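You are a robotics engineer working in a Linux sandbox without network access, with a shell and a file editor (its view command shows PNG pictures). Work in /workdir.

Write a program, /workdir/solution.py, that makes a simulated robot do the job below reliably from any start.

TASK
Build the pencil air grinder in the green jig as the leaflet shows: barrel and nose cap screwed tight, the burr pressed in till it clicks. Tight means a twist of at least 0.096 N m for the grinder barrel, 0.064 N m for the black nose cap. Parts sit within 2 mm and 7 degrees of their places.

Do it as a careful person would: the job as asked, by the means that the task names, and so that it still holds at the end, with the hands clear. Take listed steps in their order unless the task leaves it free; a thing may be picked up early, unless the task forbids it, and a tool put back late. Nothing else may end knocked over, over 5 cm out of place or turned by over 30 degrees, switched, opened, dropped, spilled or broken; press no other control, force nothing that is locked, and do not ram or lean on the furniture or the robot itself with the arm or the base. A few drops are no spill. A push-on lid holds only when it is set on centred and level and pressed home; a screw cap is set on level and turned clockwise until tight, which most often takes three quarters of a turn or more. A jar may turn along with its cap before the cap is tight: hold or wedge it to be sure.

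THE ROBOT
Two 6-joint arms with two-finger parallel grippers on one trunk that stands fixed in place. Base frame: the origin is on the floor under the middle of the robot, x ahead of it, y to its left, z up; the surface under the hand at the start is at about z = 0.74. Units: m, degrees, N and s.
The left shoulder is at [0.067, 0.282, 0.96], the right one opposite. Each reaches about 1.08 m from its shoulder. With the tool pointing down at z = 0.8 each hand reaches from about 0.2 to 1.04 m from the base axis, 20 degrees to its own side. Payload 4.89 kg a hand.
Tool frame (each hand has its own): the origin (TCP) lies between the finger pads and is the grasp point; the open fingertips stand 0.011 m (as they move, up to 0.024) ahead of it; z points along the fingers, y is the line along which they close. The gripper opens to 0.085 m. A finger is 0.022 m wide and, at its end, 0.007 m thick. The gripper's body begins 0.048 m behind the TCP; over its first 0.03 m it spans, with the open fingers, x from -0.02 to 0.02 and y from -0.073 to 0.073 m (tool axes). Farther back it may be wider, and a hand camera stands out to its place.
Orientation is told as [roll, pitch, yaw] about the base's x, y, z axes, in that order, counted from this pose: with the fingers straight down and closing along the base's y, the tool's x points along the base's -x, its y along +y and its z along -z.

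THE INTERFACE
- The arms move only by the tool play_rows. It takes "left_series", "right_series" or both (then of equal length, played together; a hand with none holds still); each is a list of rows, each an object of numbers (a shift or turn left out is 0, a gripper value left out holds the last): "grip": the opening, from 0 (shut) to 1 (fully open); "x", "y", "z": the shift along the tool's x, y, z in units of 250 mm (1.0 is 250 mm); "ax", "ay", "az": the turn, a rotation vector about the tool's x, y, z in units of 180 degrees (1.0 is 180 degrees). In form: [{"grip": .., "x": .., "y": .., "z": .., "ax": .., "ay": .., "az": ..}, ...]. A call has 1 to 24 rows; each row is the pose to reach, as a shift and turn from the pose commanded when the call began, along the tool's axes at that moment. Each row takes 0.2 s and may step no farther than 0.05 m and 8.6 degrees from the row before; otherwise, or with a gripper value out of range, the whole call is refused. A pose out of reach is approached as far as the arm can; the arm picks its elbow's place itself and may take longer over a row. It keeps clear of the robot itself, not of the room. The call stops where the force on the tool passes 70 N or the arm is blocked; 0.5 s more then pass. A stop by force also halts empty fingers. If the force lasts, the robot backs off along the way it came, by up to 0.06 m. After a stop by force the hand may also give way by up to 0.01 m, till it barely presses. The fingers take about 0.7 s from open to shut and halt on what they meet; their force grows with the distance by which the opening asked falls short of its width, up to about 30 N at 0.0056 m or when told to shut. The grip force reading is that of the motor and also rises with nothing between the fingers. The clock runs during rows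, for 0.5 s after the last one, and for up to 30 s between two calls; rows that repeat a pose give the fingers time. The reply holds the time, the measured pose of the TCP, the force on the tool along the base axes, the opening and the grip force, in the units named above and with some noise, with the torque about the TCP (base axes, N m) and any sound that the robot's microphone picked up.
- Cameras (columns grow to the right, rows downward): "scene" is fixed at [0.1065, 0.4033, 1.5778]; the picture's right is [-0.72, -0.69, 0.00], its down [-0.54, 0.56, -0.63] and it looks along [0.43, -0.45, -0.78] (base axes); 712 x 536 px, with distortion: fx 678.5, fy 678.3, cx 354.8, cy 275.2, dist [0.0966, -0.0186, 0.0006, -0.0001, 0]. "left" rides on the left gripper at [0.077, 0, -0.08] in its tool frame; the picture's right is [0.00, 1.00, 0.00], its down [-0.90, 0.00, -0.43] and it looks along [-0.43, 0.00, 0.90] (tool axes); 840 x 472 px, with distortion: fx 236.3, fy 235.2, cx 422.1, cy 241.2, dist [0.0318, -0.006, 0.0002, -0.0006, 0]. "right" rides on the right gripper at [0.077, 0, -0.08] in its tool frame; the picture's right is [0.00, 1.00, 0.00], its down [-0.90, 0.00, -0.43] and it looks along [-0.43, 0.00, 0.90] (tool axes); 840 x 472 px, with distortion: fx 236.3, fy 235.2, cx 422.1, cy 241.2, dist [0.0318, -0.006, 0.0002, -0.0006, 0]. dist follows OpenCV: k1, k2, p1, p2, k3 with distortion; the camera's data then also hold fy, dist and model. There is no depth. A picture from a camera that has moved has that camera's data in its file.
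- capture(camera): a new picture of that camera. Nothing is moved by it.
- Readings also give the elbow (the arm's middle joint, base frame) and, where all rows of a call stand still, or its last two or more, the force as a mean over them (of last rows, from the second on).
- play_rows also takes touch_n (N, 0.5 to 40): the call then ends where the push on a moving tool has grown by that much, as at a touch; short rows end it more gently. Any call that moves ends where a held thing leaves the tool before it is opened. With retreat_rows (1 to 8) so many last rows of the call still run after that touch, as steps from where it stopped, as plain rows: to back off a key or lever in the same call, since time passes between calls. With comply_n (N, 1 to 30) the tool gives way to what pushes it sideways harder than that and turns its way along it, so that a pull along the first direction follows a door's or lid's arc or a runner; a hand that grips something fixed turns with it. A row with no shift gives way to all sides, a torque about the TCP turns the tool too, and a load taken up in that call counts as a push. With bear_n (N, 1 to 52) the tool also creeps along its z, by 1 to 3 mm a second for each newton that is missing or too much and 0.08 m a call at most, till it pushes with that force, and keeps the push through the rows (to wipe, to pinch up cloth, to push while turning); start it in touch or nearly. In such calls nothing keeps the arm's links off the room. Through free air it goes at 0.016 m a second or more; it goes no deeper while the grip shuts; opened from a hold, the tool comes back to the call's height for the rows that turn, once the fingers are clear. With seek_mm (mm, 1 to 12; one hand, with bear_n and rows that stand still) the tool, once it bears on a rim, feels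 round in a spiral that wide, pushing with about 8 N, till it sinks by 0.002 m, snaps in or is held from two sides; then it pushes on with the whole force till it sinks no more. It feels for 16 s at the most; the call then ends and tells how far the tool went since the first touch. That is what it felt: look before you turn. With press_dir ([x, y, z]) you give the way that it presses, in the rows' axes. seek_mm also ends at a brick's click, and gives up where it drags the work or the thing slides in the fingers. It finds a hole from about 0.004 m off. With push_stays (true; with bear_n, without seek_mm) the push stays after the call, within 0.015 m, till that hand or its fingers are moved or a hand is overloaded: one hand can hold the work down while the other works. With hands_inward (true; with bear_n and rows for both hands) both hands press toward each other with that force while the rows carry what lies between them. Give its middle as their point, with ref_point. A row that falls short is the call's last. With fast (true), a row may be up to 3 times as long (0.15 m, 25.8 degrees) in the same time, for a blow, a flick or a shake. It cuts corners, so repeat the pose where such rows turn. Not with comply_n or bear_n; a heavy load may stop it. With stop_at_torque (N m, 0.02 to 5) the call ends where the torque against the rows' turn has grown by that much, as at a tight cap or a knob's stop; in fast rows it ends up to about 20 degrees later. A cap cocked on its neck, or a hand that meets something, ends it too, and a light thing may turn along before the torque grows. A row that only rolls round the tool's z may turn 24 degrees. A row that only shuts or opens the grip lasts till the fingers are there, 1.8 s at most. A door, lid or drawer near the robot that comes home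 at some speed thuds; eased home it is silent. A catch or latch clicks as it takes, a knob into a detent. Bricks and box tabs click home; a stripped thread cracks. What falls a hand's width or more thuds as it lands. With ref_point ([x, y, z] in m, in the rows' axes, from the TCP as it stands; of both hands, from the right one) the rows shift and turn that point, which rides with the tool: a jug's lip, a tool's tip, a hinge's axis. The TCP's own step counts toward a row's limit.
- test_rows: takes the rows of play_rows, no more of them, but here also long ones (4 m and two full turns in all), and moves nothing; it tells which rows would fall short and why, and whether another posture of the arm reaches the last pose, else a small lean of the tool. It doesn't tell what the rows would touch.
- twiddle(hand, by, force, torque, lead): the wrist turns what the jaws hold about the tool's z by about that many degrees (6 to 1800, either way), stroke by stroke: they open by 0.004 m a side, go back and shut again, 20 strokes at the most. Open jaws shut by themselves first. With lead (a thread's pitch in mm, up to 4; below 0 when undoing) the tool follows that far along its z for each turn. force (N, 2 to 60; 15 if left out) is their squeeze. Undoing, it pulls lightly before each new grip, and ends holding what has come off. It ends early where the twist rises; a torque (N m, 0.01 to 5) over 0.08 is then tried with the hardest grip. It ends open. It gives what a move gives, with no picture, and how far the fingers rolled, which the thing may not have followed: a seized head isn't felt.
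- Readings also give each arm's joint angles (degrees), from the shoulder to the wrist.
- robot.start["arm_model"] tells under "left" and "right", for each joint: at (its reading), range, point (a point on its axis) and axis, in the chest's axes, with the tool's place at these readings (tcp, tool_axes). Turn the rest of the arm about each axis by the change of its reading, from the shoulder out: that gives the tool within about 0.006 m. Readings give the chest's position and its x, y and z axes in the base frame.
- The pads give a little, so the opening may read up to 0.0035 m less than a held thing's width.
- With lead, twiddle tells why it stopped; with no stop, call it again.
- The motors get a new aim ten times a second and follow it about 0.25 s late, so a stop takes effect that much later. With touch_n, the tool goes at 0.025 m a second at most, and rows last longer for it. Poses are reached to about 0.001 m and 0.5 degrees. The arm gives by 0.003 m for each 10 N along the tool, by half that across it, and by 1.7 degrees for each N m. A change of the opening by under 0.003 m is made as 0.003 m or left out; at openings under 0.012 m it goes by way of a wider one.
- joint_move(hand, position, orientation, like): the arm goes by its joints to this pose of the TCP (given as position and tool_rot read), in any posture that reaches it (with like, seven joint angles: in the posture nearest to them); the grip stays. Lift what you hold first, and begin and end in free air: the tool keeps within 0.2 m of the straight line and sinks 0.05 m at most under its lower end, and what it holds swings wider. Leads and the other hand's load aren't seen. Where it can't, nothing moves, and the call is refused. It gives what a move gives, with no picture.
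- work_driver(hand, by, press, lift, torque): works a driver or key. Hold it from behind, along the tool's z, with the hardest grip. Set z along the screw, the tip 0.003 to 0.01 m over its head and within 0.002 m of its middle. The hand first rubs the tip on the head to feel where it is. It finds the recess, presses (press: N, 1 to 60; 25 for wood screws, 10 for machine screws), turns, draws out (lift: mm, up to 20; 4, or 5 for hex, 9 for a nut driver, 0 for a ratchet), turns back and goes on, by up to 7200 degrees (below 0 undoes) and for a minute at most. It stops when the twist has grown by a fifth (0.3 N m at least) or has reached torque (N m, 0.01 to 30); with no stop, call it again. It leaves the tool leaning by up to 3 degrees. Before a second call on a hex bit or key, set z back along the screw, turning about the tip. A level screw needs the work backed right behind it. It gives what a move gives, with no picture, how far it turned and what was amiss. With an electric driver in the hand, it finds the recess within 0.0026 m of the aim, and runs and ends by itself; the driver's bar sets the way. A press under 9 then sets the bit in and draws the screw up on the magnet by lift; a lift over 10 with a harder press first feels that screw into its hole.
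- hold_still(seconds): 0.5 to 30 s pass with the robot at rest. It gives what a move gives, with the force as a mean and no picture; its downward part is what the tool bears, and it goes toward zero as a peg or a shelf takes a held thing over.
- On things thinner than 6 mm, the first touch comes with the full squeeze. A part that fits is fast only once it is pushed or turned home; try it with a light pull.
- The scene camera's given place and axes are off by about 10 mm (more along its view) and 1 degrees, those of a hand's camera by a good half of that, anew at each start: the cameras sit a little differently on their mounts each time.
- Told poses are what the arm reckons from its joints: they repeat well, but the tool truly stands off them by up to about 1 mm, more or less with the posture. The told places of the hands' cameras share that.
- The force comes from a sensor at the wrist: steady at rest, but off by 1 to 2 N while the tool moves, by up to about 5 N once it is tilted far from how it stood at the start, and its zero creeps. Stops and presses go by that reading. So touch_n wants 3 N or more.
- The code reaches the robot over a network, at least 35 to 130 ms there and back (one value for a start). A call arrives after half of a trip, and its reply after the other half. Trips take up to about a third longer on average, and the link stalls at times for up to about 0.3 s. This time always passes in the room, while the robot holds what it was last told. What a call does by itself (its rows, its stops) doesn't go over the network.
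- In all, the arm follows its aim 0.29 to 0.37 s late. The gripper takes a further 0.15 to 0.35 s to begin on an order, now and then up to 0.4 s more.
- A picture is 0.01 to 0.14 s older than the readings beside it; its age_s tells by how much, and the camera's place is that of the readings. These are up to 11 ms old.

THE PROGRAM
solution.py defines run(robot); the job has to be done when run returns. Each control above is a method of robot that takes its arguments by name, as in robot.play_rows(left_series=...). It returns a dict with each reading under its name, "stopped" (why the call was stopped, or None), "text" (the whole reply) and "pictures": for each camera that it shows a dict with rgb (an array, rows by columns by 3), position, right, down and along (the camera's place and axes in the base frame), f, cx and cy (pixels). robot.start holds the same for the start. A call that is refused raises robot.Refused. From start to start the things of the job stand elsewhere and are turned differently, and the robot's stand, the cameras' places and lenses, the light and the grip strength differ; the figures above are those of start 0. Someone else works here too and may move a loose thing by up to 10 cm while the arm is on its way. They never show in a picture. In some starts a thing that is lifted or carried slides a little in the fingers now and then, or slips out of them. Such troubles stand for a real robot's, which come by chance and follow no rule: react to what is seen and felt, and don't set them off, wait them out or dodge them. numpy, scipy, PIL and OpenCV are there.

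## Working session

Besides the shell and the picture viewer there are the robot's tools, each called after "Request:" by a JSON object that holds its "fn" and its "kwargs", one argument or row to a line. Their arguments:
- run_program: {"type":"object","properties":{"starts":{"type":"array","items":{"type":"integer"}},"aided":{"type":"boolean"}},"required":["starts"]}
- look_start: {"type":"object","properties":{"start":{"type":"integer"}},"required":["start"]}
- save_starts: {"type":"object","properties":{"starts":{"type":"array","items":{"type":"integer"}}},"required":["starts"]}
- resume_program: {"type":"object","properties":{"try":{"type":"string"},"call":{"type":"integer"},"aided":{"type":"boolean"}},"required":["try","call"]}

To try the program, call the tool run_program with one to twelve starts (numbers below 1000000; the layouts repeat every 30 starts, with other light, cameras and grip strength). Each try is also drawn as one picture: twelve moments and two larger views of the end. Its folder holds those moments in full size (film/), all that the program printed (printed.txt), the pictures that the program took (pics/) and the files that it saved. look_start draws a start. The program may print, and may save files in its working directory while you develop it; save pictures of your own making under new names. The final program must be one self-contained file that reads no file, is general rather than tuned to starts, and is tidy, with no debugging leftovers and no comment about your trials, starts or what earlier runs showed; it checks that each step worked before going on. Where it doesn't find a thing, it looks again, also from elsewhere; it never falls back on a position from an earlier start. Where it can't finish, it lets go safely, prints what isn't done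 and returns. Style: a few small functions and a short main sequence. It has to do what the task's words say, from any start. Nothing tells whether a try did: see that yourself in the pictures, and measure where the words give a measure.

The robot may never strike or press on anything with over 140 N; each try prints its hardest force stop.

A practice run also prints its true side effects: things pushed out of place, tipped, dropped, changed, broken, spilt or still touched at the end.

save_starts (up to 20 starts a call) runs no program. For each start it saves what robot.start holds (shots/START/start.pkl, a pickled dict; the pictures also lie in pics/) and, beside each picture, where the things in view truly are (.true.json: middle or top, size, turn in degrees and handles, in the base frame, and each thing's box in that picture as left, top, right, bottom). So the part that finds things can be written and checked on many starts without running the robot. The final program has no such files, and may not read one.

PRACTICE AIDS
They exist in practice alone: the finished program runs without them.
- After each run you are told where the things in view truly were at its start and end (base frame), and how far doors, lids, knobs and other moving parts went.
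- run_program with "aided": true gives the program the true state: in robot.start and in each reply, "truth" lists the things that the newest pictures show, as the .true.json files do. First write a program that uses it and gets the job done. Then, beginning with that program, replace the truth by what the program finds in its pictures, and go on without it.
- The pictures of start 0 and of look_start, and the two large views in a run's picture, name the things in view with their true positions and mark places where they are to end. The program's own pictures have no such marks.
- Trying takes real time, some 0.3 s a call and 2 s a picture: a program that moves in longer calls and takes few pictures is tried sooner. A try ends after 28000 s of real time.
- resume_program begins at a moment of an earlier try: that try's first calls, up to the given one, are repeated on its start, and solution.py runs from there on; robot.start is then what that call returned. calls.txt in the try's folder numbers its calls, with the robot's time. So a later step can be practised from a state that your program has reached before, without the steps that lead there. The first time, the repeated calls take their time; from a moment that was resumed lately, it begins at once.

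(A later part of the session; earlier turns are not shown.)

View /workdir/pics/m0.png

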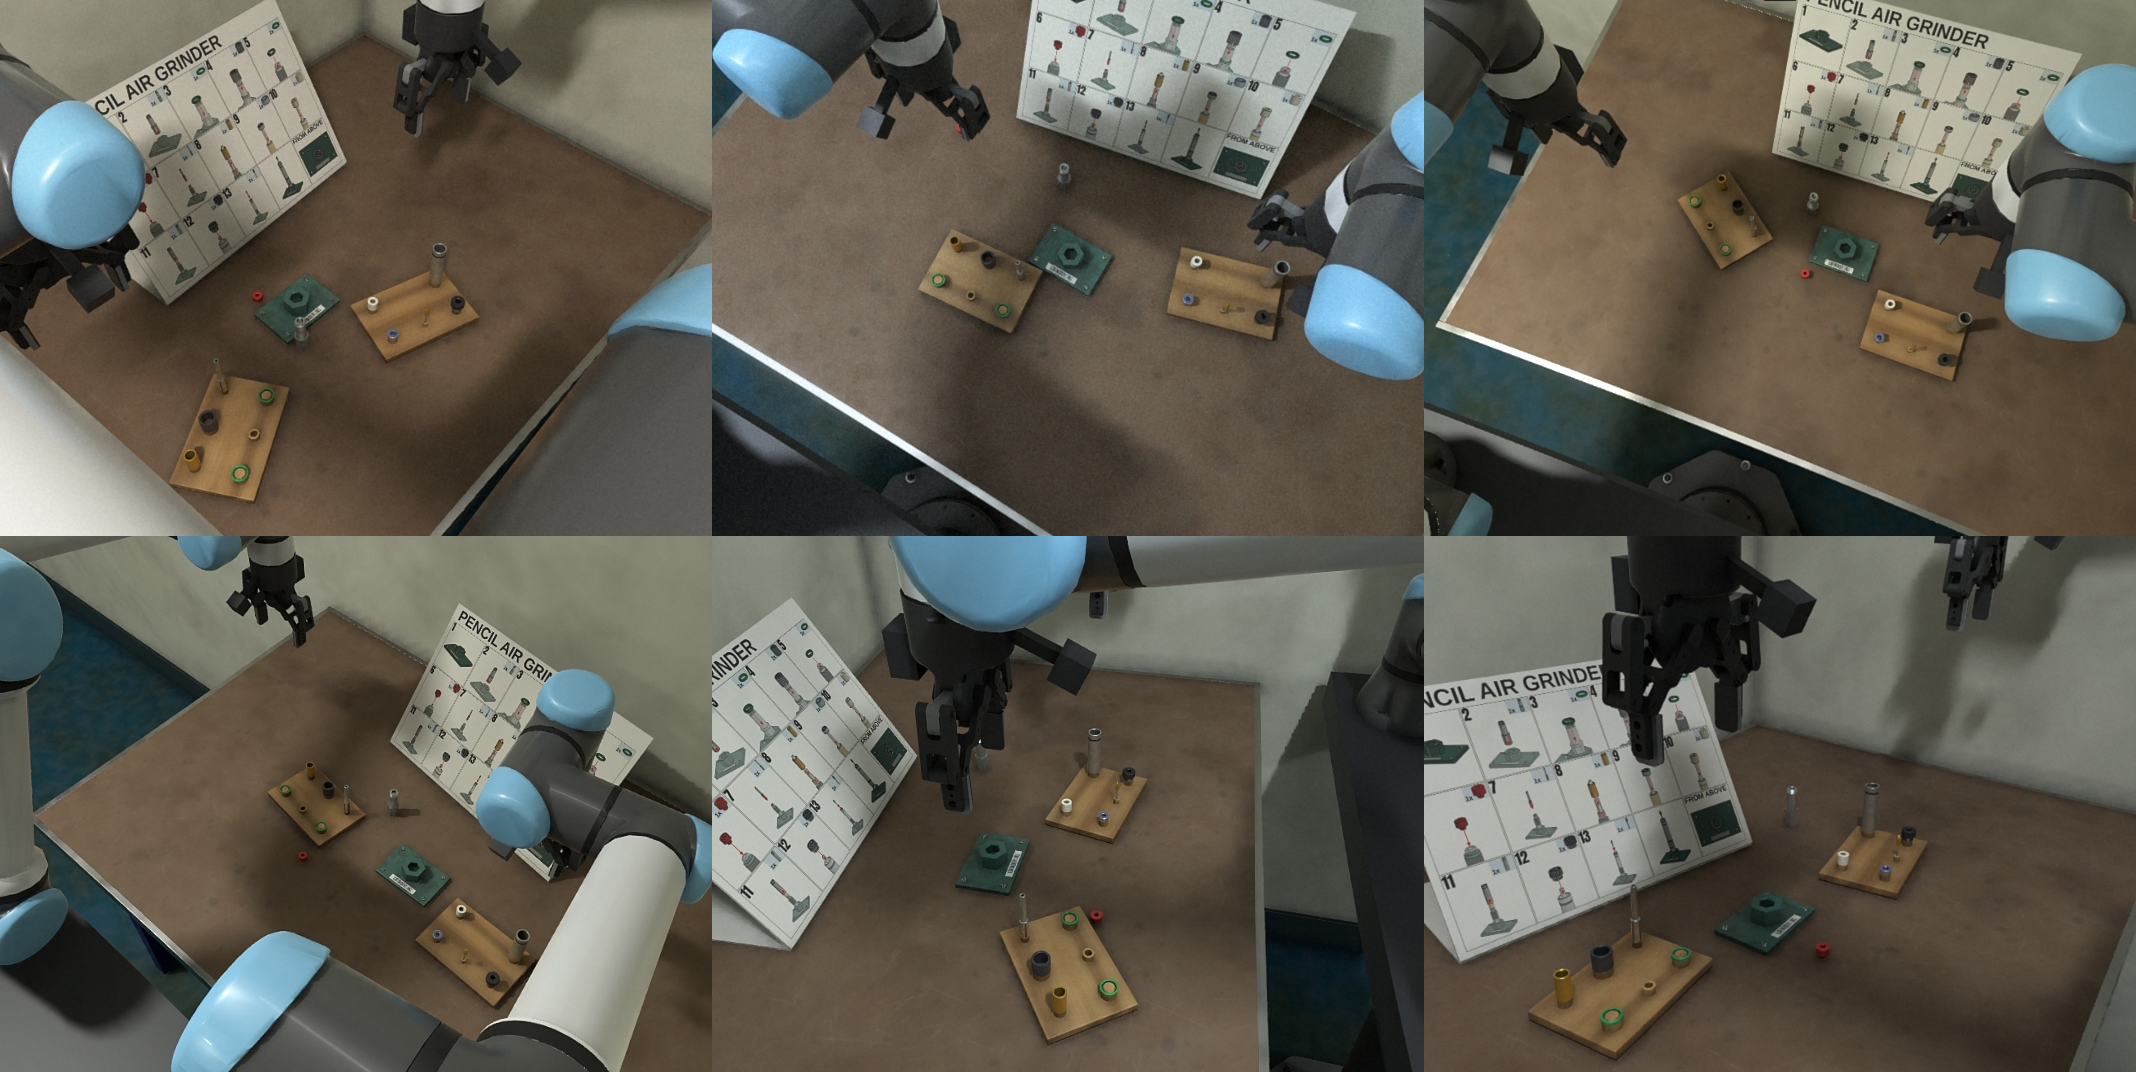

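```bash
cd /workdir; cat > tab.py <<'E'
import json,pickle,numpy as np
for s in range(30):
    th={}
    for c in ['scene','right','left']:
        for t in json.load(open(f'shots/{s}/pics/000_{c}.true.json'))['things']:
            th[(t['name'],tuple(t['centre']))]=t
    o=f'{s:2d} '
    for n,a in [('inlet stem','stem'),('red end plate','red'),('left parts board','L'),('right parts board','R'),('leaflet','leaf')]:
        for t in th.values():
            if t['name']==n: o+=f" {a} {t['centre'][0]:.2f},{t['centre'][1]:.2f} y{t['yaw']:.0f}"+(f" t{t['tilt']}" if t['tilt'] else '')+' |'
    o+=' '.join(t['name']+str(t['tilt']) for t in th.values() if t['tilt'] and t['name'] not in('inlet stem','red end plate'))
    print(o,len(th))
E
python3 tab.py
```

```text
 0  stem 0.54,0.07 y-69 | red 0.65,0.06 y-12 | L 0.51,0.23 y-58 | R 0.46,-0.09 y-108 | leaf 0.85,-0.04 y-86 | 15
 1  stem 0.70,0.10 y20 | red 0.70,0.29 y-155 | L 0.50,0.13 y-85 | R 0.67,-0.21 y-74 | leaf 0.90,0.04 y-80 | 15
 2  stem 0.71,0.01 y-149 | red 0.58,-0.02 y131 | L 0.63,0.15 y-127 | R 0.55,-0.23 y-90 | leaf 0.89,-0.09 y-89 | 15
 3  stem 0.68,0.09 y101 | red 0.49,0.14 y135 | L 0.60,0.21 y-99 | R 0.55,-0.19 y-93 | leaf 0.87,-0.02 y-100 | 15
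 4  stem 0.74,-0.19 y97 | red 0.49,0.10 y69 | L 0.51,0.18 y-54 | R 0.53,-0.14 y-101 | 14
 5  stem 0.82,-0.22 y147 | red 0.61,0.04 y155 | L 0.75,0.21 y-86 | R 0.66,-0.19 y-82 | leaf 0.97,0.05 y-103 | 15
 6  stem 0.61,-0.17 y80 t95 | red 0.66,0.30 y172 | L 0.50,0.22 y-114 | R 0.50,-0.19 y-94 | leaf 0.75,-0.07 y-90 | 15
 7  stem 0.72,-0.05 y57 t95 | red 0.83,0.12 y72 | L 0.61,0.14 y-63 | R 0.77,-0.18 y-122 | 14
 8  stem 0.70,0.09 y58 | red 0.53,-0.03 y-8 | L 0.64,0.22 y-123 | R 0.48,-0.17 y-62 | leaf 0.87,-0.09 y-97 | 15
 9  stem 0.75,-0.32 y-171 | red 0.62,0.20 y-4 | L 0.57,0.12 y-119 | R 0.60,-0.23 y-105 | leaf 0.98,0.04 y-88 | 15
10  stem 0.60,0.01 y-116 | red 0.52,0.18 y-23 | L 0.62,0.17 y-83 | R 0.62,-0.21 y-81 | leaf 0.82,-0.01 y-90 | 15
11  stem 0.68,0.11 y106 | red 0.87,-0.01 y10 | L 0.75,0.24 y-60 | R 0.66,-0.18 y-124 | leaf 1.01,-0.01 y-86 | 15
12  stem 0.65,-0.04 y141 | red 0.53,0.04 y149 | L 0.53,0.19 y-124 | R 0.59,-0.21 y-95 | leaf 0.85,0.05 y-76 | 15
13  stem 0.47,0.04 y-83 | red 0.58,0.12 y66 | L 0.58,0.26 y-95 | R 0.61,-0.20 y-91 | leaf 0.86,0.06 y-97 | 15
14  stem 0.74,-0.12 y72 t94 | red 0.70,0.04 y-122 t52 | L 0.60,0.17 y-88 | R 0.67,-0.21 y-76 | 14
15  stem 0.75,0.13 y-91 t79 | red 0.81,0.34 y137 | L 0.72,0.23 y-82 | R 0.72,-0.18 y-101 | 14
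16  stem 0.67,-0.03 y-50 | red 0.73,0.16 y61 | L 0.58,0.14 y-108 | R 0.70,-0.25 y-104 | leaf 0.87,0.07 y-88 | 15
17  stem 0.55,0.07 y160 | red 0.46,-0.02 y23 | L 0.42,0.24 y-121 | R 0.47,-0.20 y-53 | leaf 0.83,-0.01 y-94 | 15
18  stem 0.56,-0.21 y78 | red 0.71,0.08 y68 | L 0.56,0.20 y-66 | R 0.69,-0.20 y-86 | 14
19  stem 0.47,-0.22 y-122 | red 0.64,0.09 y1 | L 0.42,-0.00 y-129 | R 0.56,-0.27 y-88 | leaf 0.80,-0.07 y-86 | 15
20  stem 0.64,-0.16 y-137 | red 0.75,-0.05 y57 | L 0.70,0.25 y-91 | R 0.57,-0.21 y-99 | leaf 0.92,-0.02 y-78 | 15
21  stem 0.72,-0.22 y123 | red 0.62,0.36 y-37 | L 0.54,0.21 y-105 | R 0.60,-0.15 y-63 | leaf 0.86,0.15 y-97 | 15
22  stem 0.49,-0.04 y-153 | red 0.55,0.05 y79 | L 0.59,0.23 y-120 | R 0.55,-0.17 y-90 | leaf 0.86,0.03 y-108 | 15
23  stem 0.52,-0.17 y174 | red 0.59,0.00 y-37 | L 0.52,0.18 y-118 | R 0.61,-0.14 y-87 | leaf 0.84,0.12 y-93 | 15
24  stem 0.68,-0.20 y-152 | red 0.52,-0.04 y-56 | L 0.64,0.22 y-119 | R 0.48,-0.23 y-83 | leaf 0.85,-0.14 y-88 | 15
25  stem 0.54,-0.10 y170 | red 0.50,0.09 y38 | L 0.58,0.21 y-97 | R 0.53,-0.26 y-58 | leaf 0.83,0.04 y-78 | 15
26  stem 0.51,-0.20 y35 | red 0.49,0.22 y37 | L 0.52,0.07 y-58 | R 0.60,-0.24 y-91 | leaf 0.81,-0.01 y-96 | 15
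27  stem 0.84,-0.03 y-94 t95 | red 0.82,0.16 y153 | L 0.67,0.15 y-71 | R 0.68,-0.22 y-120 | 14
28  stem 0.64,-0.14 y-161 | red 0.71,-0.08 y-166 | L 0.51,0.15 y-126 | R 0.56,-0.20 y-107 | leaf 0.88,-0.06 y-94 | 15
29  stem 0.60,0.01 y-109 | red 0.65,-0.11 y-32 | L 0.70,0.13 y-74 | R 0.56,-0.25 y-87 | 14
```

Request:
{"fn": "look_start", "kwargs": {
  "start": 6
}}

```text
time: 0.0
left_position: [0.5275, 0.2861, 0.9852]
left_tool_rot: [0.0, 0.0, 0.0]
left_ft_force: [0.0, 0.0, 0.0]
left_wrist_torque: [0.0, 0.0, 0.0]
left_grip_width: 0.0851
left_grasp_force: 0.1
left_joint angles: [0.0, 1.1, 0.0, 112.5, 113.7, 90.0, 0.0]
left_elbow: [0.068, 0.413, 1.3849]
right_position: [0.6004, -0.2586, 1.0654]
right_tool_rot: [0.0, 0.0, 0.0]
right_ft_force: [0.0, 0.0, 0.0]
right_wrist_torque: [0.0, 0.0, 0.0]
right_grip_width: 0.0851
right_grasp_force: 0.0
right_joint angles: [2.9, 8.5, 0.0, 92.3, 100.8, 90.0, 2.9]
right_elbow: [0.1223, -0.4102, 1.3799]
chest position: [0.0, -0.0002, 0.9601]
chest axes: [[1.0, 0.0, 0.0], [0.0, 1.0, 0.0], [0.0, 0.0, 1.0]]
pictures: runs/003_start6/pics/000_scene.png, runs/003_start6/pics/000_right.png, runs/003_start6/pics/000_left.png
```

View /workdir/runs/003_start6/pics/000_scene.png

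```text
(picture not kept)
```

```bash
cd /workdir; python3 -c "
from PIL import Image
im=Image.new('RGB',(712*3,536*2))
for i,s in enumerate([6,7,14,15,27,18]):
    im.paste(Image.open(f'shots/{s}/pics/000_scene.png'),(712*(i%3),536*(i//3)))
im.save(f'pics/m.png')
"
```

```text
(no output)
```

View /workdir/pics/m.png

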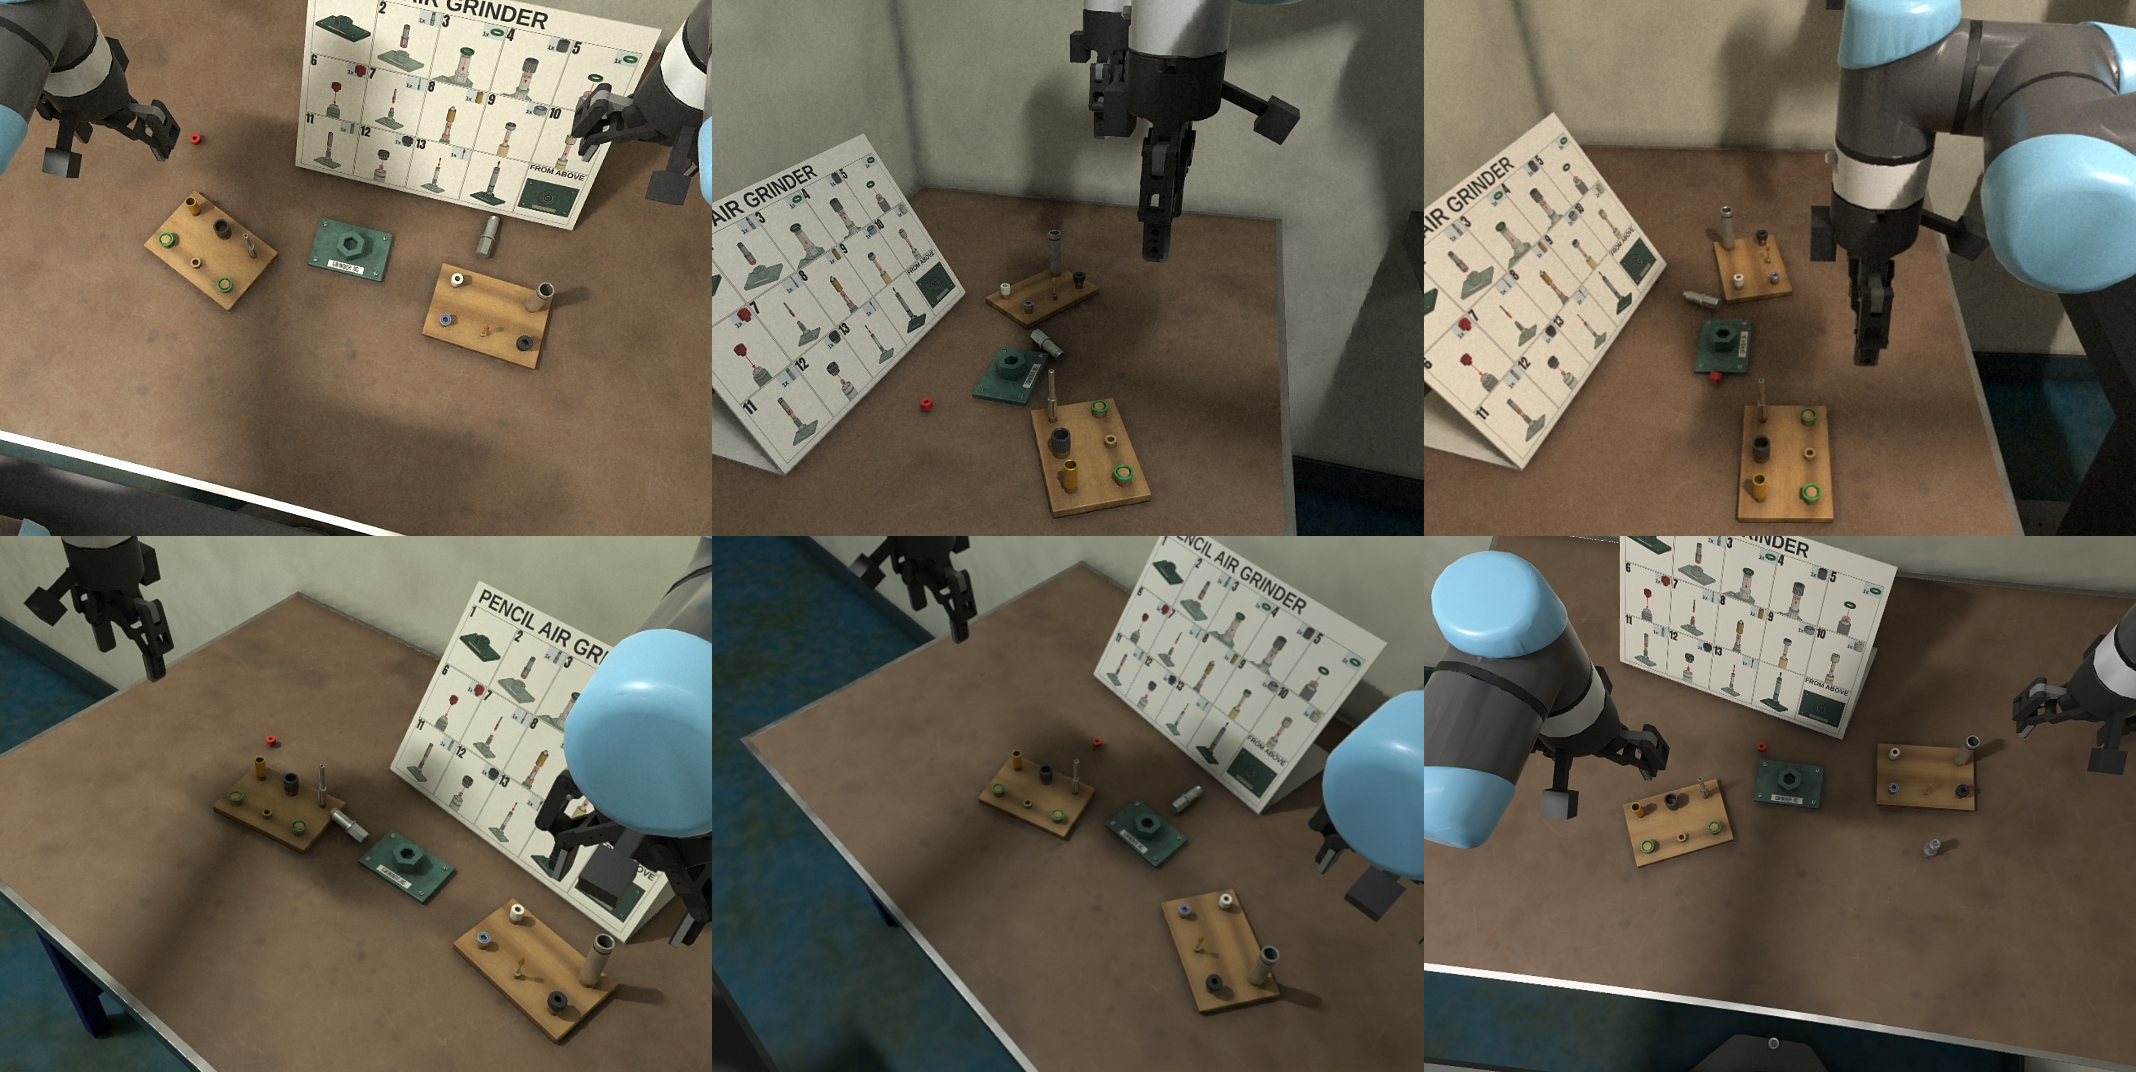

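```bash
mkdir -p /workdir/dev; cd /workdir; cat > dev/base0.py <<'E'
import numpy as np, cv2, pickle
from scipy.spatial.transform import Rotation as Rot
DOWN = np.diag([-1.0, 1.0, -1.0])
def rz(d): return Rot.from_euler('z', d, degrees=True).as_matrix()
def ry(d): return Rot.from_euler('y', d, degrees=True).as_matrix()
def rx(d): return Rot.from_euler('x', d, degrees=True).as_matrix()
class Arm:
    def __init__(s, robot, name):
        s.robot, s.name = robot, name
        s.take(robot.start); s.sync()
    def take(s, r):
        s.r = r
        s.pos = np.array(r[s.name+'_position'])
        s.rot = Rot.from_euler('xyz', r[s.name+'_tool_rot'], degrees=True).as_matrix() @ DOWN
        s.force = np.array(r[s.name+'_ft_force']); s.width = r[s.name+'_grip_width']
        return r
    def sync(s):
        s.p, s.R = s.pos.copy(), s.rot.copy()
    def row(s, p, R, grip=None):
        d = s.R.T @ (p - s.p) / 0.25
        a = Rot.from_matrix(s.R.T @ R).as_rotvec() / np.pi
        row = dict(x=d[0], y=d[1], z=d[2], ax=a[0], ay=a[1], az=a[2])
        if grip is not None: row['grip'] = min(1, grip / 0.085)
        return {k: float(v) for k, v in row.items()}
    def play(s, poses, grip=None, **kw):
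        for i in range(0, len(poses), 24):
            ch = poses[i:i+24]
            r = s.take(s.robot.play_rows(**{s.name+'_series': [s.row(p, R, grip) for p, R in ch]}, **kw))
            if r['stopped'] or 'bear_n' in kw:
                s.sync()
                if r['stopped']: print('STOP', r['stopped']); break
            else:
                s.p, s.R = ch[-1][0].copy(), ch[-1][1].copy()
        return r
    def move(s, p=None, R=None, grip=None, step=0.045, hold=0, **kw):
        p = s.p if p is None else np.array(p, float); R = s.R if R is None else R
        w = Rot.from_matrix(s.R.T @ R).as_rotvec()
        n = int(max(1, np.ceil(np.linalg.norm(p - s.p) / step), np.ceil(np.degrees(np.linalg.norm(w)) / 8.4)))
        poses = [(s.p + (p - s.p) * k / n, s.R @ Rot.from_rotvec(w * k / n).as_matrix()) for k in range(1, n + 1)]
        return s.play(poses + [poses[-1]] * hold, grip, **kw)
    def grip(s, w): return s.move(grip=w)
    def look(s, tag=None):
        r = s.robot.capture(camera=s.name)
        pic = r['pictures'][s.name]
        if tag: pickle.dump(dict(pic=pic, pos=s.pos, rot=s.rot, width=s.width, r={k:v for k,v in r.items() if k!='pictures'}), open(tag+'.pkl', 'wb'))
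        return pic
    def say(s, t=''):
        n=s.name; r=s.r
        print(t, 't', r['time'], 'p', r[n+'_position'], 'r', r[n+'_tool_rot'], 'F', r[n+'_ft_force'], 'T', r[n+'_wrist_torque'], 'w', r[n+'_grip_width'], r[n+'_grasp_force'], 'cmd', s.p.round(4), r['stopped'], [l for l in r['text'].split('\n') if not l.startswith(('left_','right_','chest','time'))])
CAM = np.array([0.077, 0, -0.08])
E
cat > dev/e1.py <<'E'
def run(robot):
    A = Arm(robot, 'right')
    print(robot.start.keys()); print(robot.start.get('truth'))
    Ry = rz(4)
    c = np.array([0.854, -0.045, 0.873]); n = Ry @ np.array([-0.81, 0, 0.59]); up = Ry @ np.array([0.59, 0, 0.81]); side = Ry @ np.array([0, 1, 0])
    R = Ry @ ry(-28.5) @ DOWN
    L = Arm(robot, 'left'); L.move([0.45, 0.5, 1.06])
    k = 0
    for v in (0.1, 0.02, -0.05):
        for u in (-0.11, 0.11):
            cam = c + n * 0.155 + up * v + side * u
            r = A.move(cam - R @ CAM, R); A.say()
            if k == 0: print(r.keys(), r['text'], r['pictures'].keys())
            A.look(f'leaf{k}'); k += 1
    r = robot.capture(camera='scene'); print(r.keys(), r['text'])
    A.move([0.62, 0.0, 0.95], DOWN)
    for nm, p in [('jig', [0.6, 0.02, 0.84]), ('rb', [0.47, -0.08, 0.87]), ('lb', [0.52, 0.22, 0.87])]:
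        A.move(np.array(p) + [0, 0, 0.05]); A.move(p); A.say(); A.look(nm); A.move(np.array(p) + [0, 0, 0.05])
E
cat dev/base0.py dev/e1.py > solution.py
```

```text
(no output)
```

Request:
{"fn": "run_program", "kwargs": {
  "starts": [0],
  "aided": true
}}

```text
start 0: the program ran to its end; ended at 32 s after 27 calls; force stops 0; side effects: none; picture: runs/004_start0/film.png
truly, at the start (base frame, m): inlet stem middle [0.544, 0.066, 0.772], turned -69.0 degrees; green seal middle [0.452, 0.257, 0.763], turned -58.0 degrees; ribbed throttle sleeve middle [0.532, 0.241, 0.771], turned -58.0 degrees; green seal middle [0.51, 0.163, 0.763], turned -58.0 degrees; red end plate middle [0.653, 0.056, 0.747], turned -12.0 degrees; vaned rotor middle [0.561, 0.194, 0.793], turned -58.0 degrees; brass liner middle [0.503, 0.288, 0.775], turned -58.0 degrees; blue-sealed bearing middle [0.451, -0.027, 0.765], turned -108.0 degrees; white silencer middle [0.508, -0.046, 0.768], turned -108.0 degrees; grinder barrel middle [0.475, -0.15, 0.797], turned -108.0 degrees; black nose cap middle [0.417, -0.132, 0.769], turned -108.0 degrees; golden burr middle [0.435, -0.079, 0.772], turned -108.0 degrees; right parts board middle [0.463, -0.089, 0.752], turned -108.0 degrees; left parts board middle [0.506, 0.225, 0.752], turned -58.0 degrees; leaflet middle [0.854, -0.045, 0.873], turned -86.0 degrees
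truly, at the end (base frame, m): inlet stem middle [0.544, 0.066, 0.772], turned -69.0 degrees; green seal middle [0.452, 0.257, 0.763], turned -58.0 degrees; ribbed throttle sleeve middle [0.532, 0.241, 0.771], turned -58.0 degrees; green seal middle [0.51, 0.163, 0.763], turned -58.0 degrees; red end plate middle [0.653, 0.056, 0.747], turned -12.0 degrees; vaned rotor middle [0.561, 0.194, 0.793], turned -58.0 degrees; brass liner middle [0.503, 0.288, 0.775], turned -58.0 degrees; blue-sealed bearing middle [0.451, -0.027, 0.765], turned -108.0 degrees; white silencer middle [0.508, -0.046, 0.768], turned -108.0 degrees; grinder barrel middle [0.475, -0.15, 0.797], turned -108.0 degrees; black nose cap middle [0.417, -0.132, 0.769], turned -108.0 degrees; golden burr middle [0.435, -0.079, 0.772], turned -108.0 degrees; left parts board middle [0.506, 0.225, 0.752], turned -58.0 degrees; right parts board middle [0.463, -0.089, 0.752], turned -108.0 degrees; leaflet middle [0.854, -0.045, 0.873], turned -86.0 degrees
3
left_position: [0.4501, 0.5, 1.06]
left_tool_rot: [0.0, 0.0, 0.0]
left_ft_force: [0.7, 0.0, 1.3]
left_wrist_torque: [0.02, 0.09, -0.01]
left_grip_width: 0.0851
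left_grasp_force: 0.1
left_joint angles: [-31.2, -15.2, 0.0, 115.2, 100.1, 90.0, -31.3]
left_elbow: [-0.031, 0.3559, 1.3699]
right_position: [0.901, -0.152, 1.0116]
right_tool_rot: [0.1, -28.0, 3.8]
right_ft_force: [-1.2, 0.6, -0.1]
right_wrist_torque: [-0.11, -0.14, 0.01]
right_grip_width: 0.0851
right_grasp_force: 0.1
right_joint angles: [9.7, 43.3, 0.0, 60.2, 131.4, 92.7, 5.2]
right_elbow: [0.346, -0.3639, 1.2699]
right joints allow a turn about the tool's z of: [170.0, -180.0]
chest position: [0.0, -0.0, 0.9599]
chest axes: [[1.0, 0.0001, 0.0], [-0.0001, 1.0, 0.0], [0.0, 0.0, 1.0]] dict_keys([])
 t 7.0 p [0.8858, 0.0664, 1.0126] r [-0.1, -28.6, 4.0] F [-0.9, 0.3, -0.1] T [-0.07, -0.1, 0.02] w 0.0851 0.0 cmd [0.8855 0.0675 1.0119] None ["right joints allow a turn about the tool's z of: [150.0, -190.0]"]
 t 9.9 p [0.8537, -0.1555, 0.9463] r [-0.1, -28.6, 4.0] F [-0.6, 0.6, 0.1] T [-0.11, -0.05, 0.01] w 0.0851 0.0 cmd [ 0.8538 -0.1553  0.9471] None ["right joints allow a turn about the tool's z of: [170.0, -180.0]"]
 t 12.7 p [0.839, 0.0635, 0.9467] r [-0.1, -28.6, 4.0] F [-1.1, 0.2, -0.2] T [-0.05, -0.15, 0.03] w 0.0851 0.1 cmd [0.8384 0.0642 0.9471] None ["right joints allow a turn about the tool's z of: [150.0, -190.0]"]
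 t 14.8 p [0.8132, -0.1595, 0.89] r [0.0, -28.7, 3.9] F [-0.9, 0.5, 0.4] T [-0.1, -0.05, 0.02] w 0.0851 0.0 cmd [ 0.8126 -0.1582  0.8904] None ["right joints allow a turn about the tool's z of: [170.0, -180.0]"]
 t 16.6 p [0.7967, 0.0603, 0.8896] r [-0.3, -28.5, 4.0] F [-0.6, 0.4, -0.3] T [-0.08, -0.09, 0.04] w 0.0851 0.0 cmd [0.7972 0.0613 0.8904] None ["right joints allow a turn about the tool's z of: [150.0, -190.0]"]
dict_keys(['stopped', 'text', 'taken', 'truth', 'pictures']) taken
 t 21.7 p [0.6002, 0.0202, 0.8397] r [0.0, 0.0, 0.0] F [0.2, 0.3, 0.3] T [-0.05, 0.03, 0.02] w 0.0851 0.2 cmd [0.6  0.02 0.84] None ["right joints allow a turn about the tool's z of: [140.0, -200.0]"]
 t 25.6 p [0.4701, -0.0801, 0.8694] r [0.0, 0.0, 0.0] F [0.1, -0.1, 0.3] T [0.01, 0.01, 0.01] w 0.0851 0.1 cmd [ 0.47 -0.08  0.87] None ["right joints allow a turn about the tool's z of: [150.0, -200.0]"]
 t 30.3 p [0.52, 0.2202, 0.87] r [0.0, 0.0, 0.0] F [0.0, -0.3, 0.3] T [0.04, 0.0, 0.0] w 0.0851 0.0 cmd [0.52 0.22 0.87] None ["right joints allow a turn about the tool's z of: [130.0, -220.0]"]
```

```bash
cd /workdir/runs/004_start0; ls -R . | head -70; cat calls.txt | cut -c1-150 | head -8; head -c 700 printed.txt; python3 -c "
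import pickle,cv2,numpy as np
from scipy.spatial.transform import Rotation as Rot
Ry=Rot.from_euler('z',4,degrees=True).as_matrix()
c = np.array([0.854, -0.045, 0.873]); up = Ry @ np.array([0.59, 0, 0.81]); side = Ry @ np.array([0, 1, 0])
for k in range(6):
    p=pickle.load(open(f'leaf{k}.pkl','rb'))['pic']
    im=cv2.resize(p['rgb'][::-1,::-1,::-1],None,fx=2.2,fy=2.2,interpolation=cv2.INTER_CUBIC)
    cv2.imwrite(f'/workdir/pics/leaf{k}.png',im)
"
```

```text
.:
calls.txt
film
film.png
jig.pkl
lb.pkl
leaf0.pkl
leaf1.pkl
leaf2.pkl
leaf3.pkl
leaf4.pkl
leaf5.pkl
pics
printed.txt
rb.pkl
solution.py

./film:
00_0s.png
01_7s.png
02_7s.png
03_13s.png
04_13s.png
05_17s.png
06_17s.png
07_22s.png
08_22s.png
09_27s.png
10_27s.png
11_32s.png

./pics:
000_left.json
000_left.png
000_right.json
000_right.png
000_scene.json
000_scene.png
003_right.json
003_right.png
006_right.json
006_right.png
008_right.json
008_right.png
011_right.json
011_right.png
013_right.json
013_right.png
015_right.json
015_right.png
016_scene.json
016_scene.png
020_right.json
020_right.png
025_right.json
025_right.png
030_right.json
030_right.png
1 1.8 s play_rows
2 4.3 s play_rows
3 4.4 s capture
4 7.0 s play_rows
5 7.1 s capture
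6 9.9 s play_rows
7 10.1 s capture
8 12.7 s play_rows
dict_keys(['stopped', 'text', 'time', 'left_position', 'left_tool_rot', 'left_ft_force', 'left_wrist_torque', 'left_grip_width', 'left_grasp_force', 'left_joint angles', 'left_elbow', 'right_position', 'right_tool_rot', 'right_ft_force', 'right_wrist_torque', 'right_grip_width', 'right_grasp_force', 'right_joint angles', 'right_elbow', 'chest position', 'chest axes', 'truth', 'pictures', 'arm_model'])
[{'name': 'inlet stem', 'centre': [0.544, 0.066, 0.772], 'size': [0.021, 0.021, 0.064], 'yaw': -69.0, 'tilt': 0, 'foot_top_z': [0.74, 0.804]}, {'name': 'green seal', 'centre': [0.452, 0.257, 0.763], 'size': [0.021, 0.02, 0.004], 'yaw': -58.0, 'tilt': 0, 'foot_top_z': [0.761, 0.765]}, {'name': '
```

View /workdir/pics/leaf1.png

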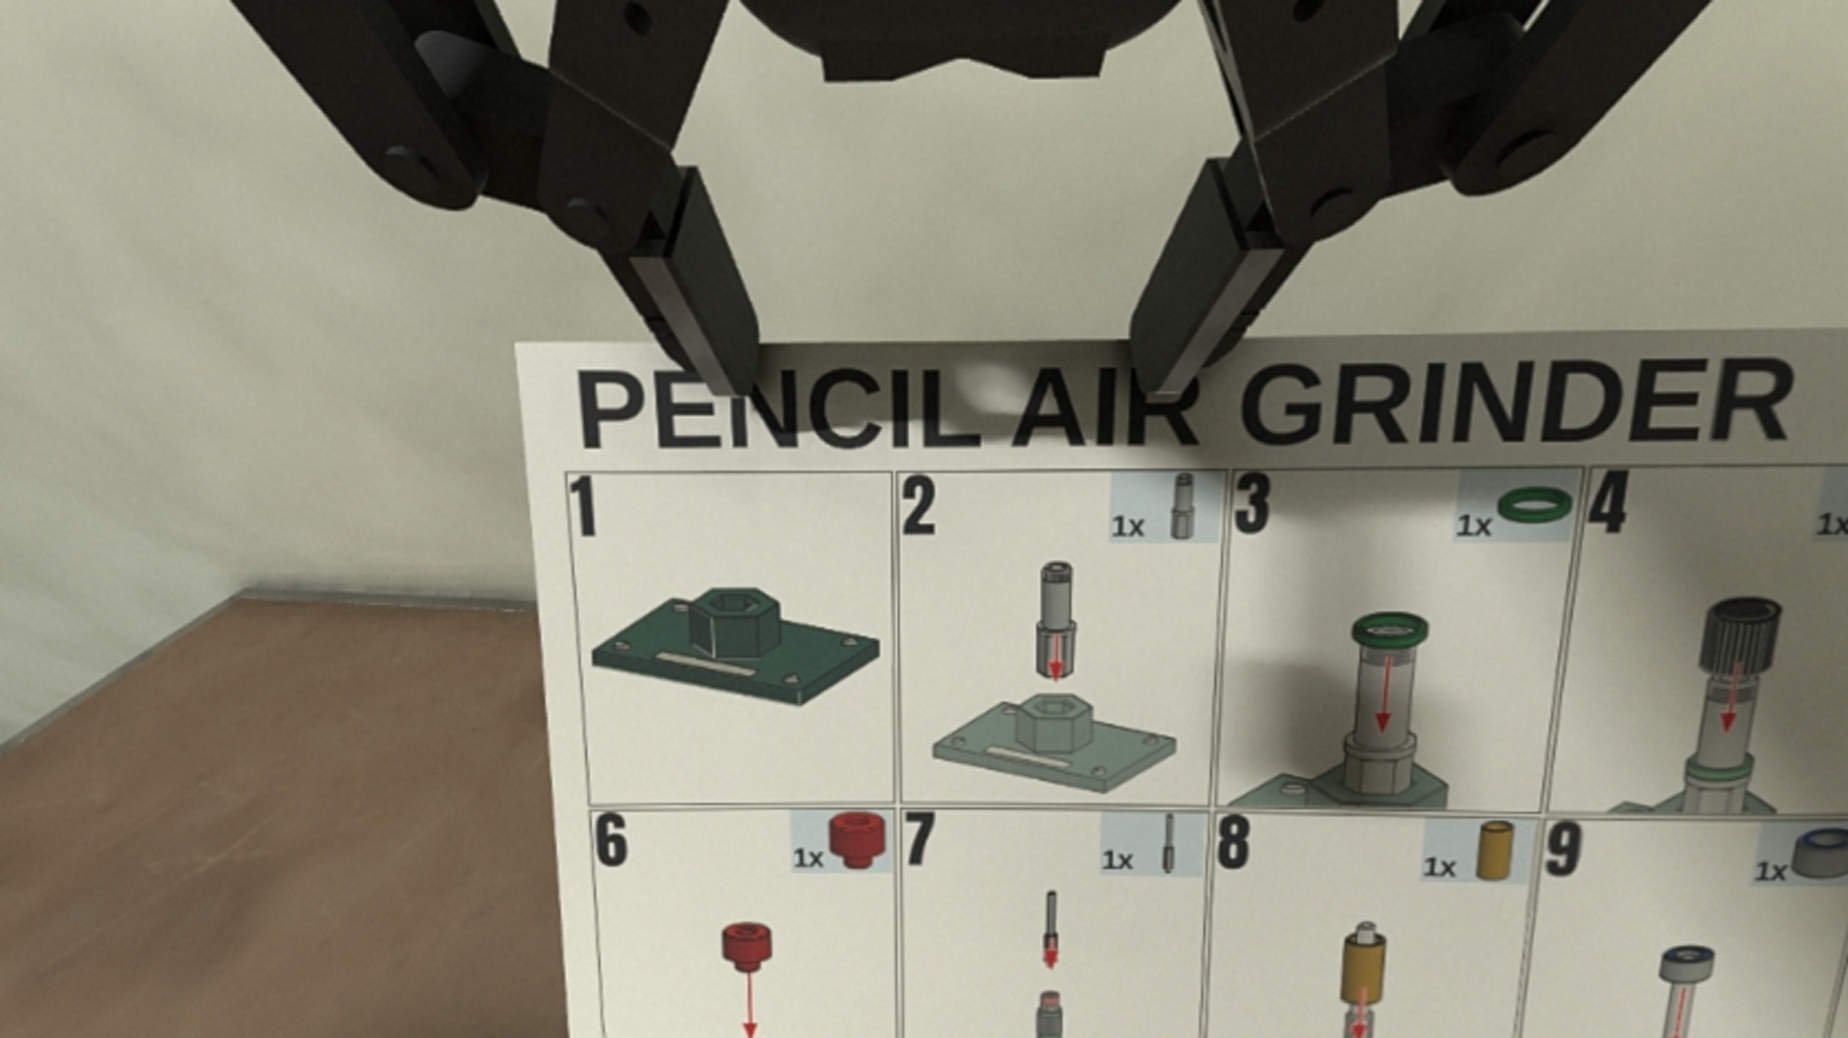

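View /workdir/pics/leaf0.png

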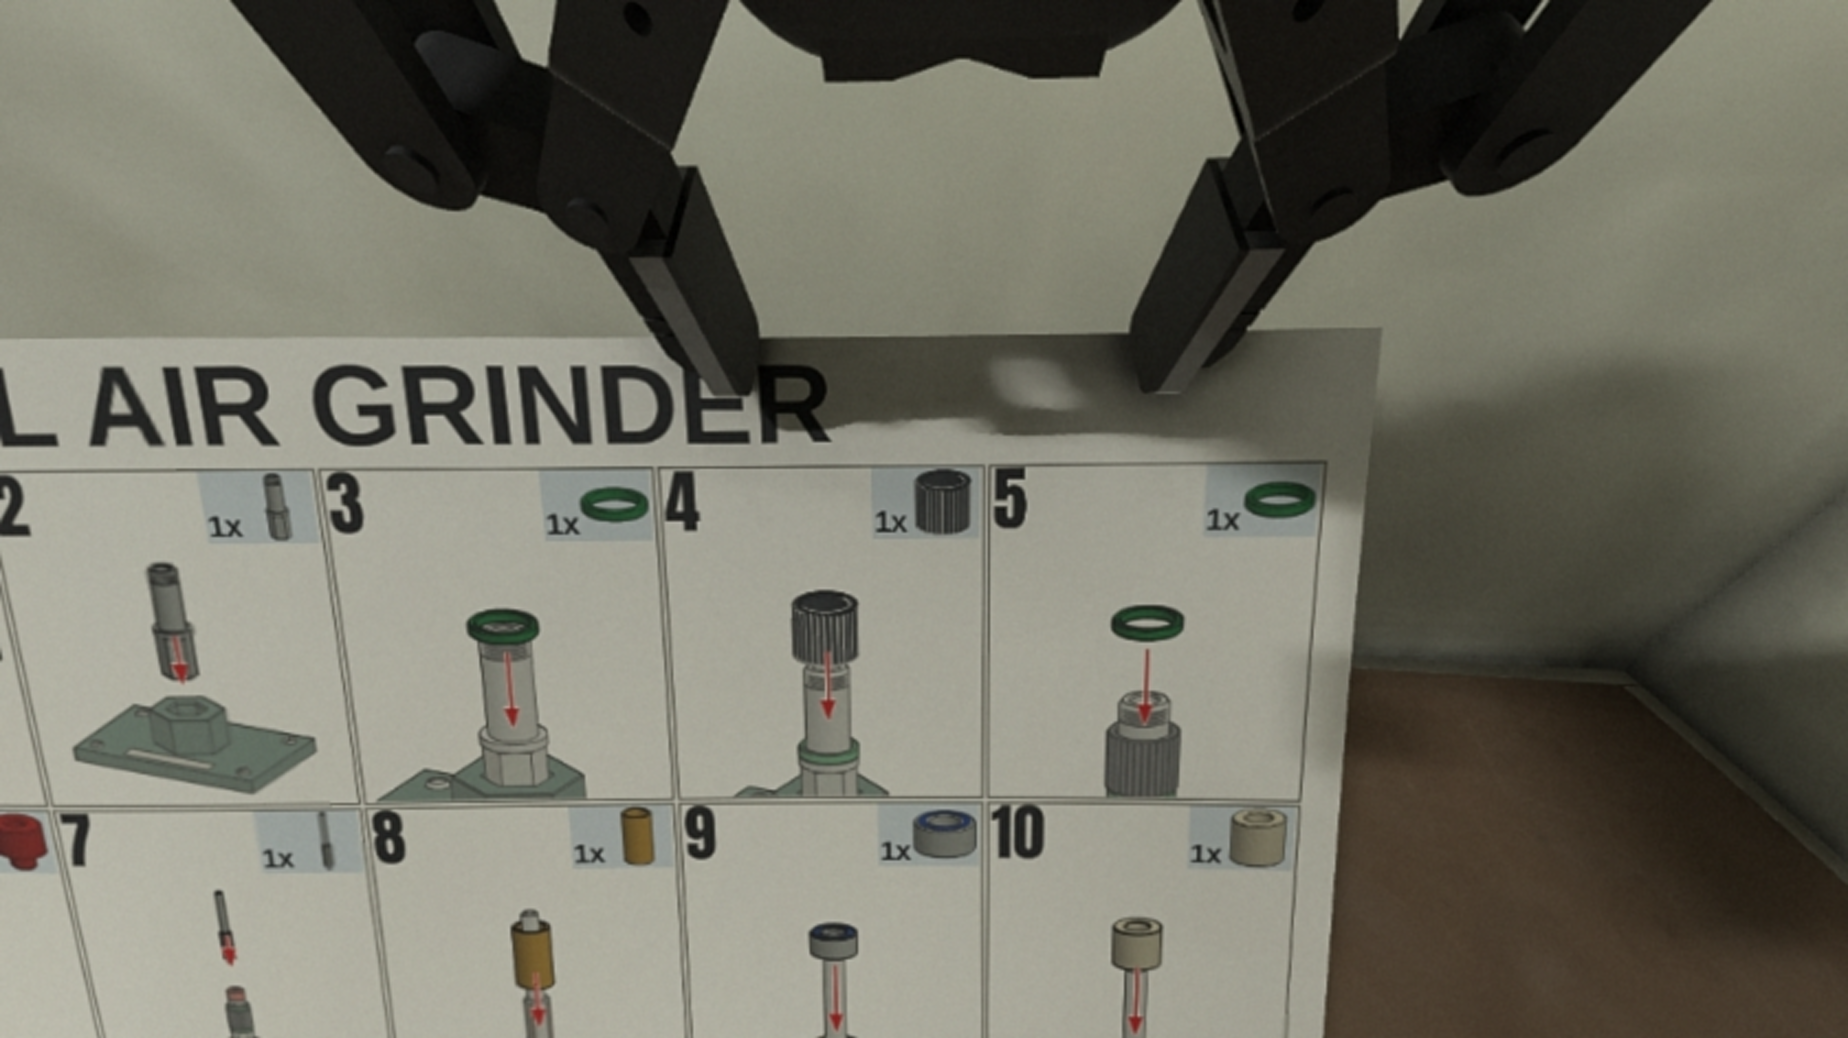

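```bash
cd /workdir/runs/004_start0; python3 -c "
import pickle,cv2,numpy as np
def g(k,x0,x1,y0,y1,f):
    p=pickle.load(open(f'{k}.pkl','rb'))['pic']
    return cv2.resize(p['rgb'][::-1,::-1,::-1][y0:y1,x0:x1],None,fx=f,fy=f,interpolation=cv2.INTER_CUBIC)
cv2.imwrite('/workdir/pics/a.png',np.vstack([np.hstack([g('leaf3',250,700,235,400,2.4),g('leaf2',290,610,235,400,2.4)]),np.hstack([g('leaf5',250,700,275,450,2.4),g('leaf4',290,610,275,450,2.4)])]))
cv2.imwrite('/workdir/pics/b.png',np.vstack([np.hstack([g('jig',220,620,140,472,2.2),g('rb',220,620,140,472,2.2)]),g('lb',20,820,140,472,2.2)]))
"
```

```text
(no output)
```

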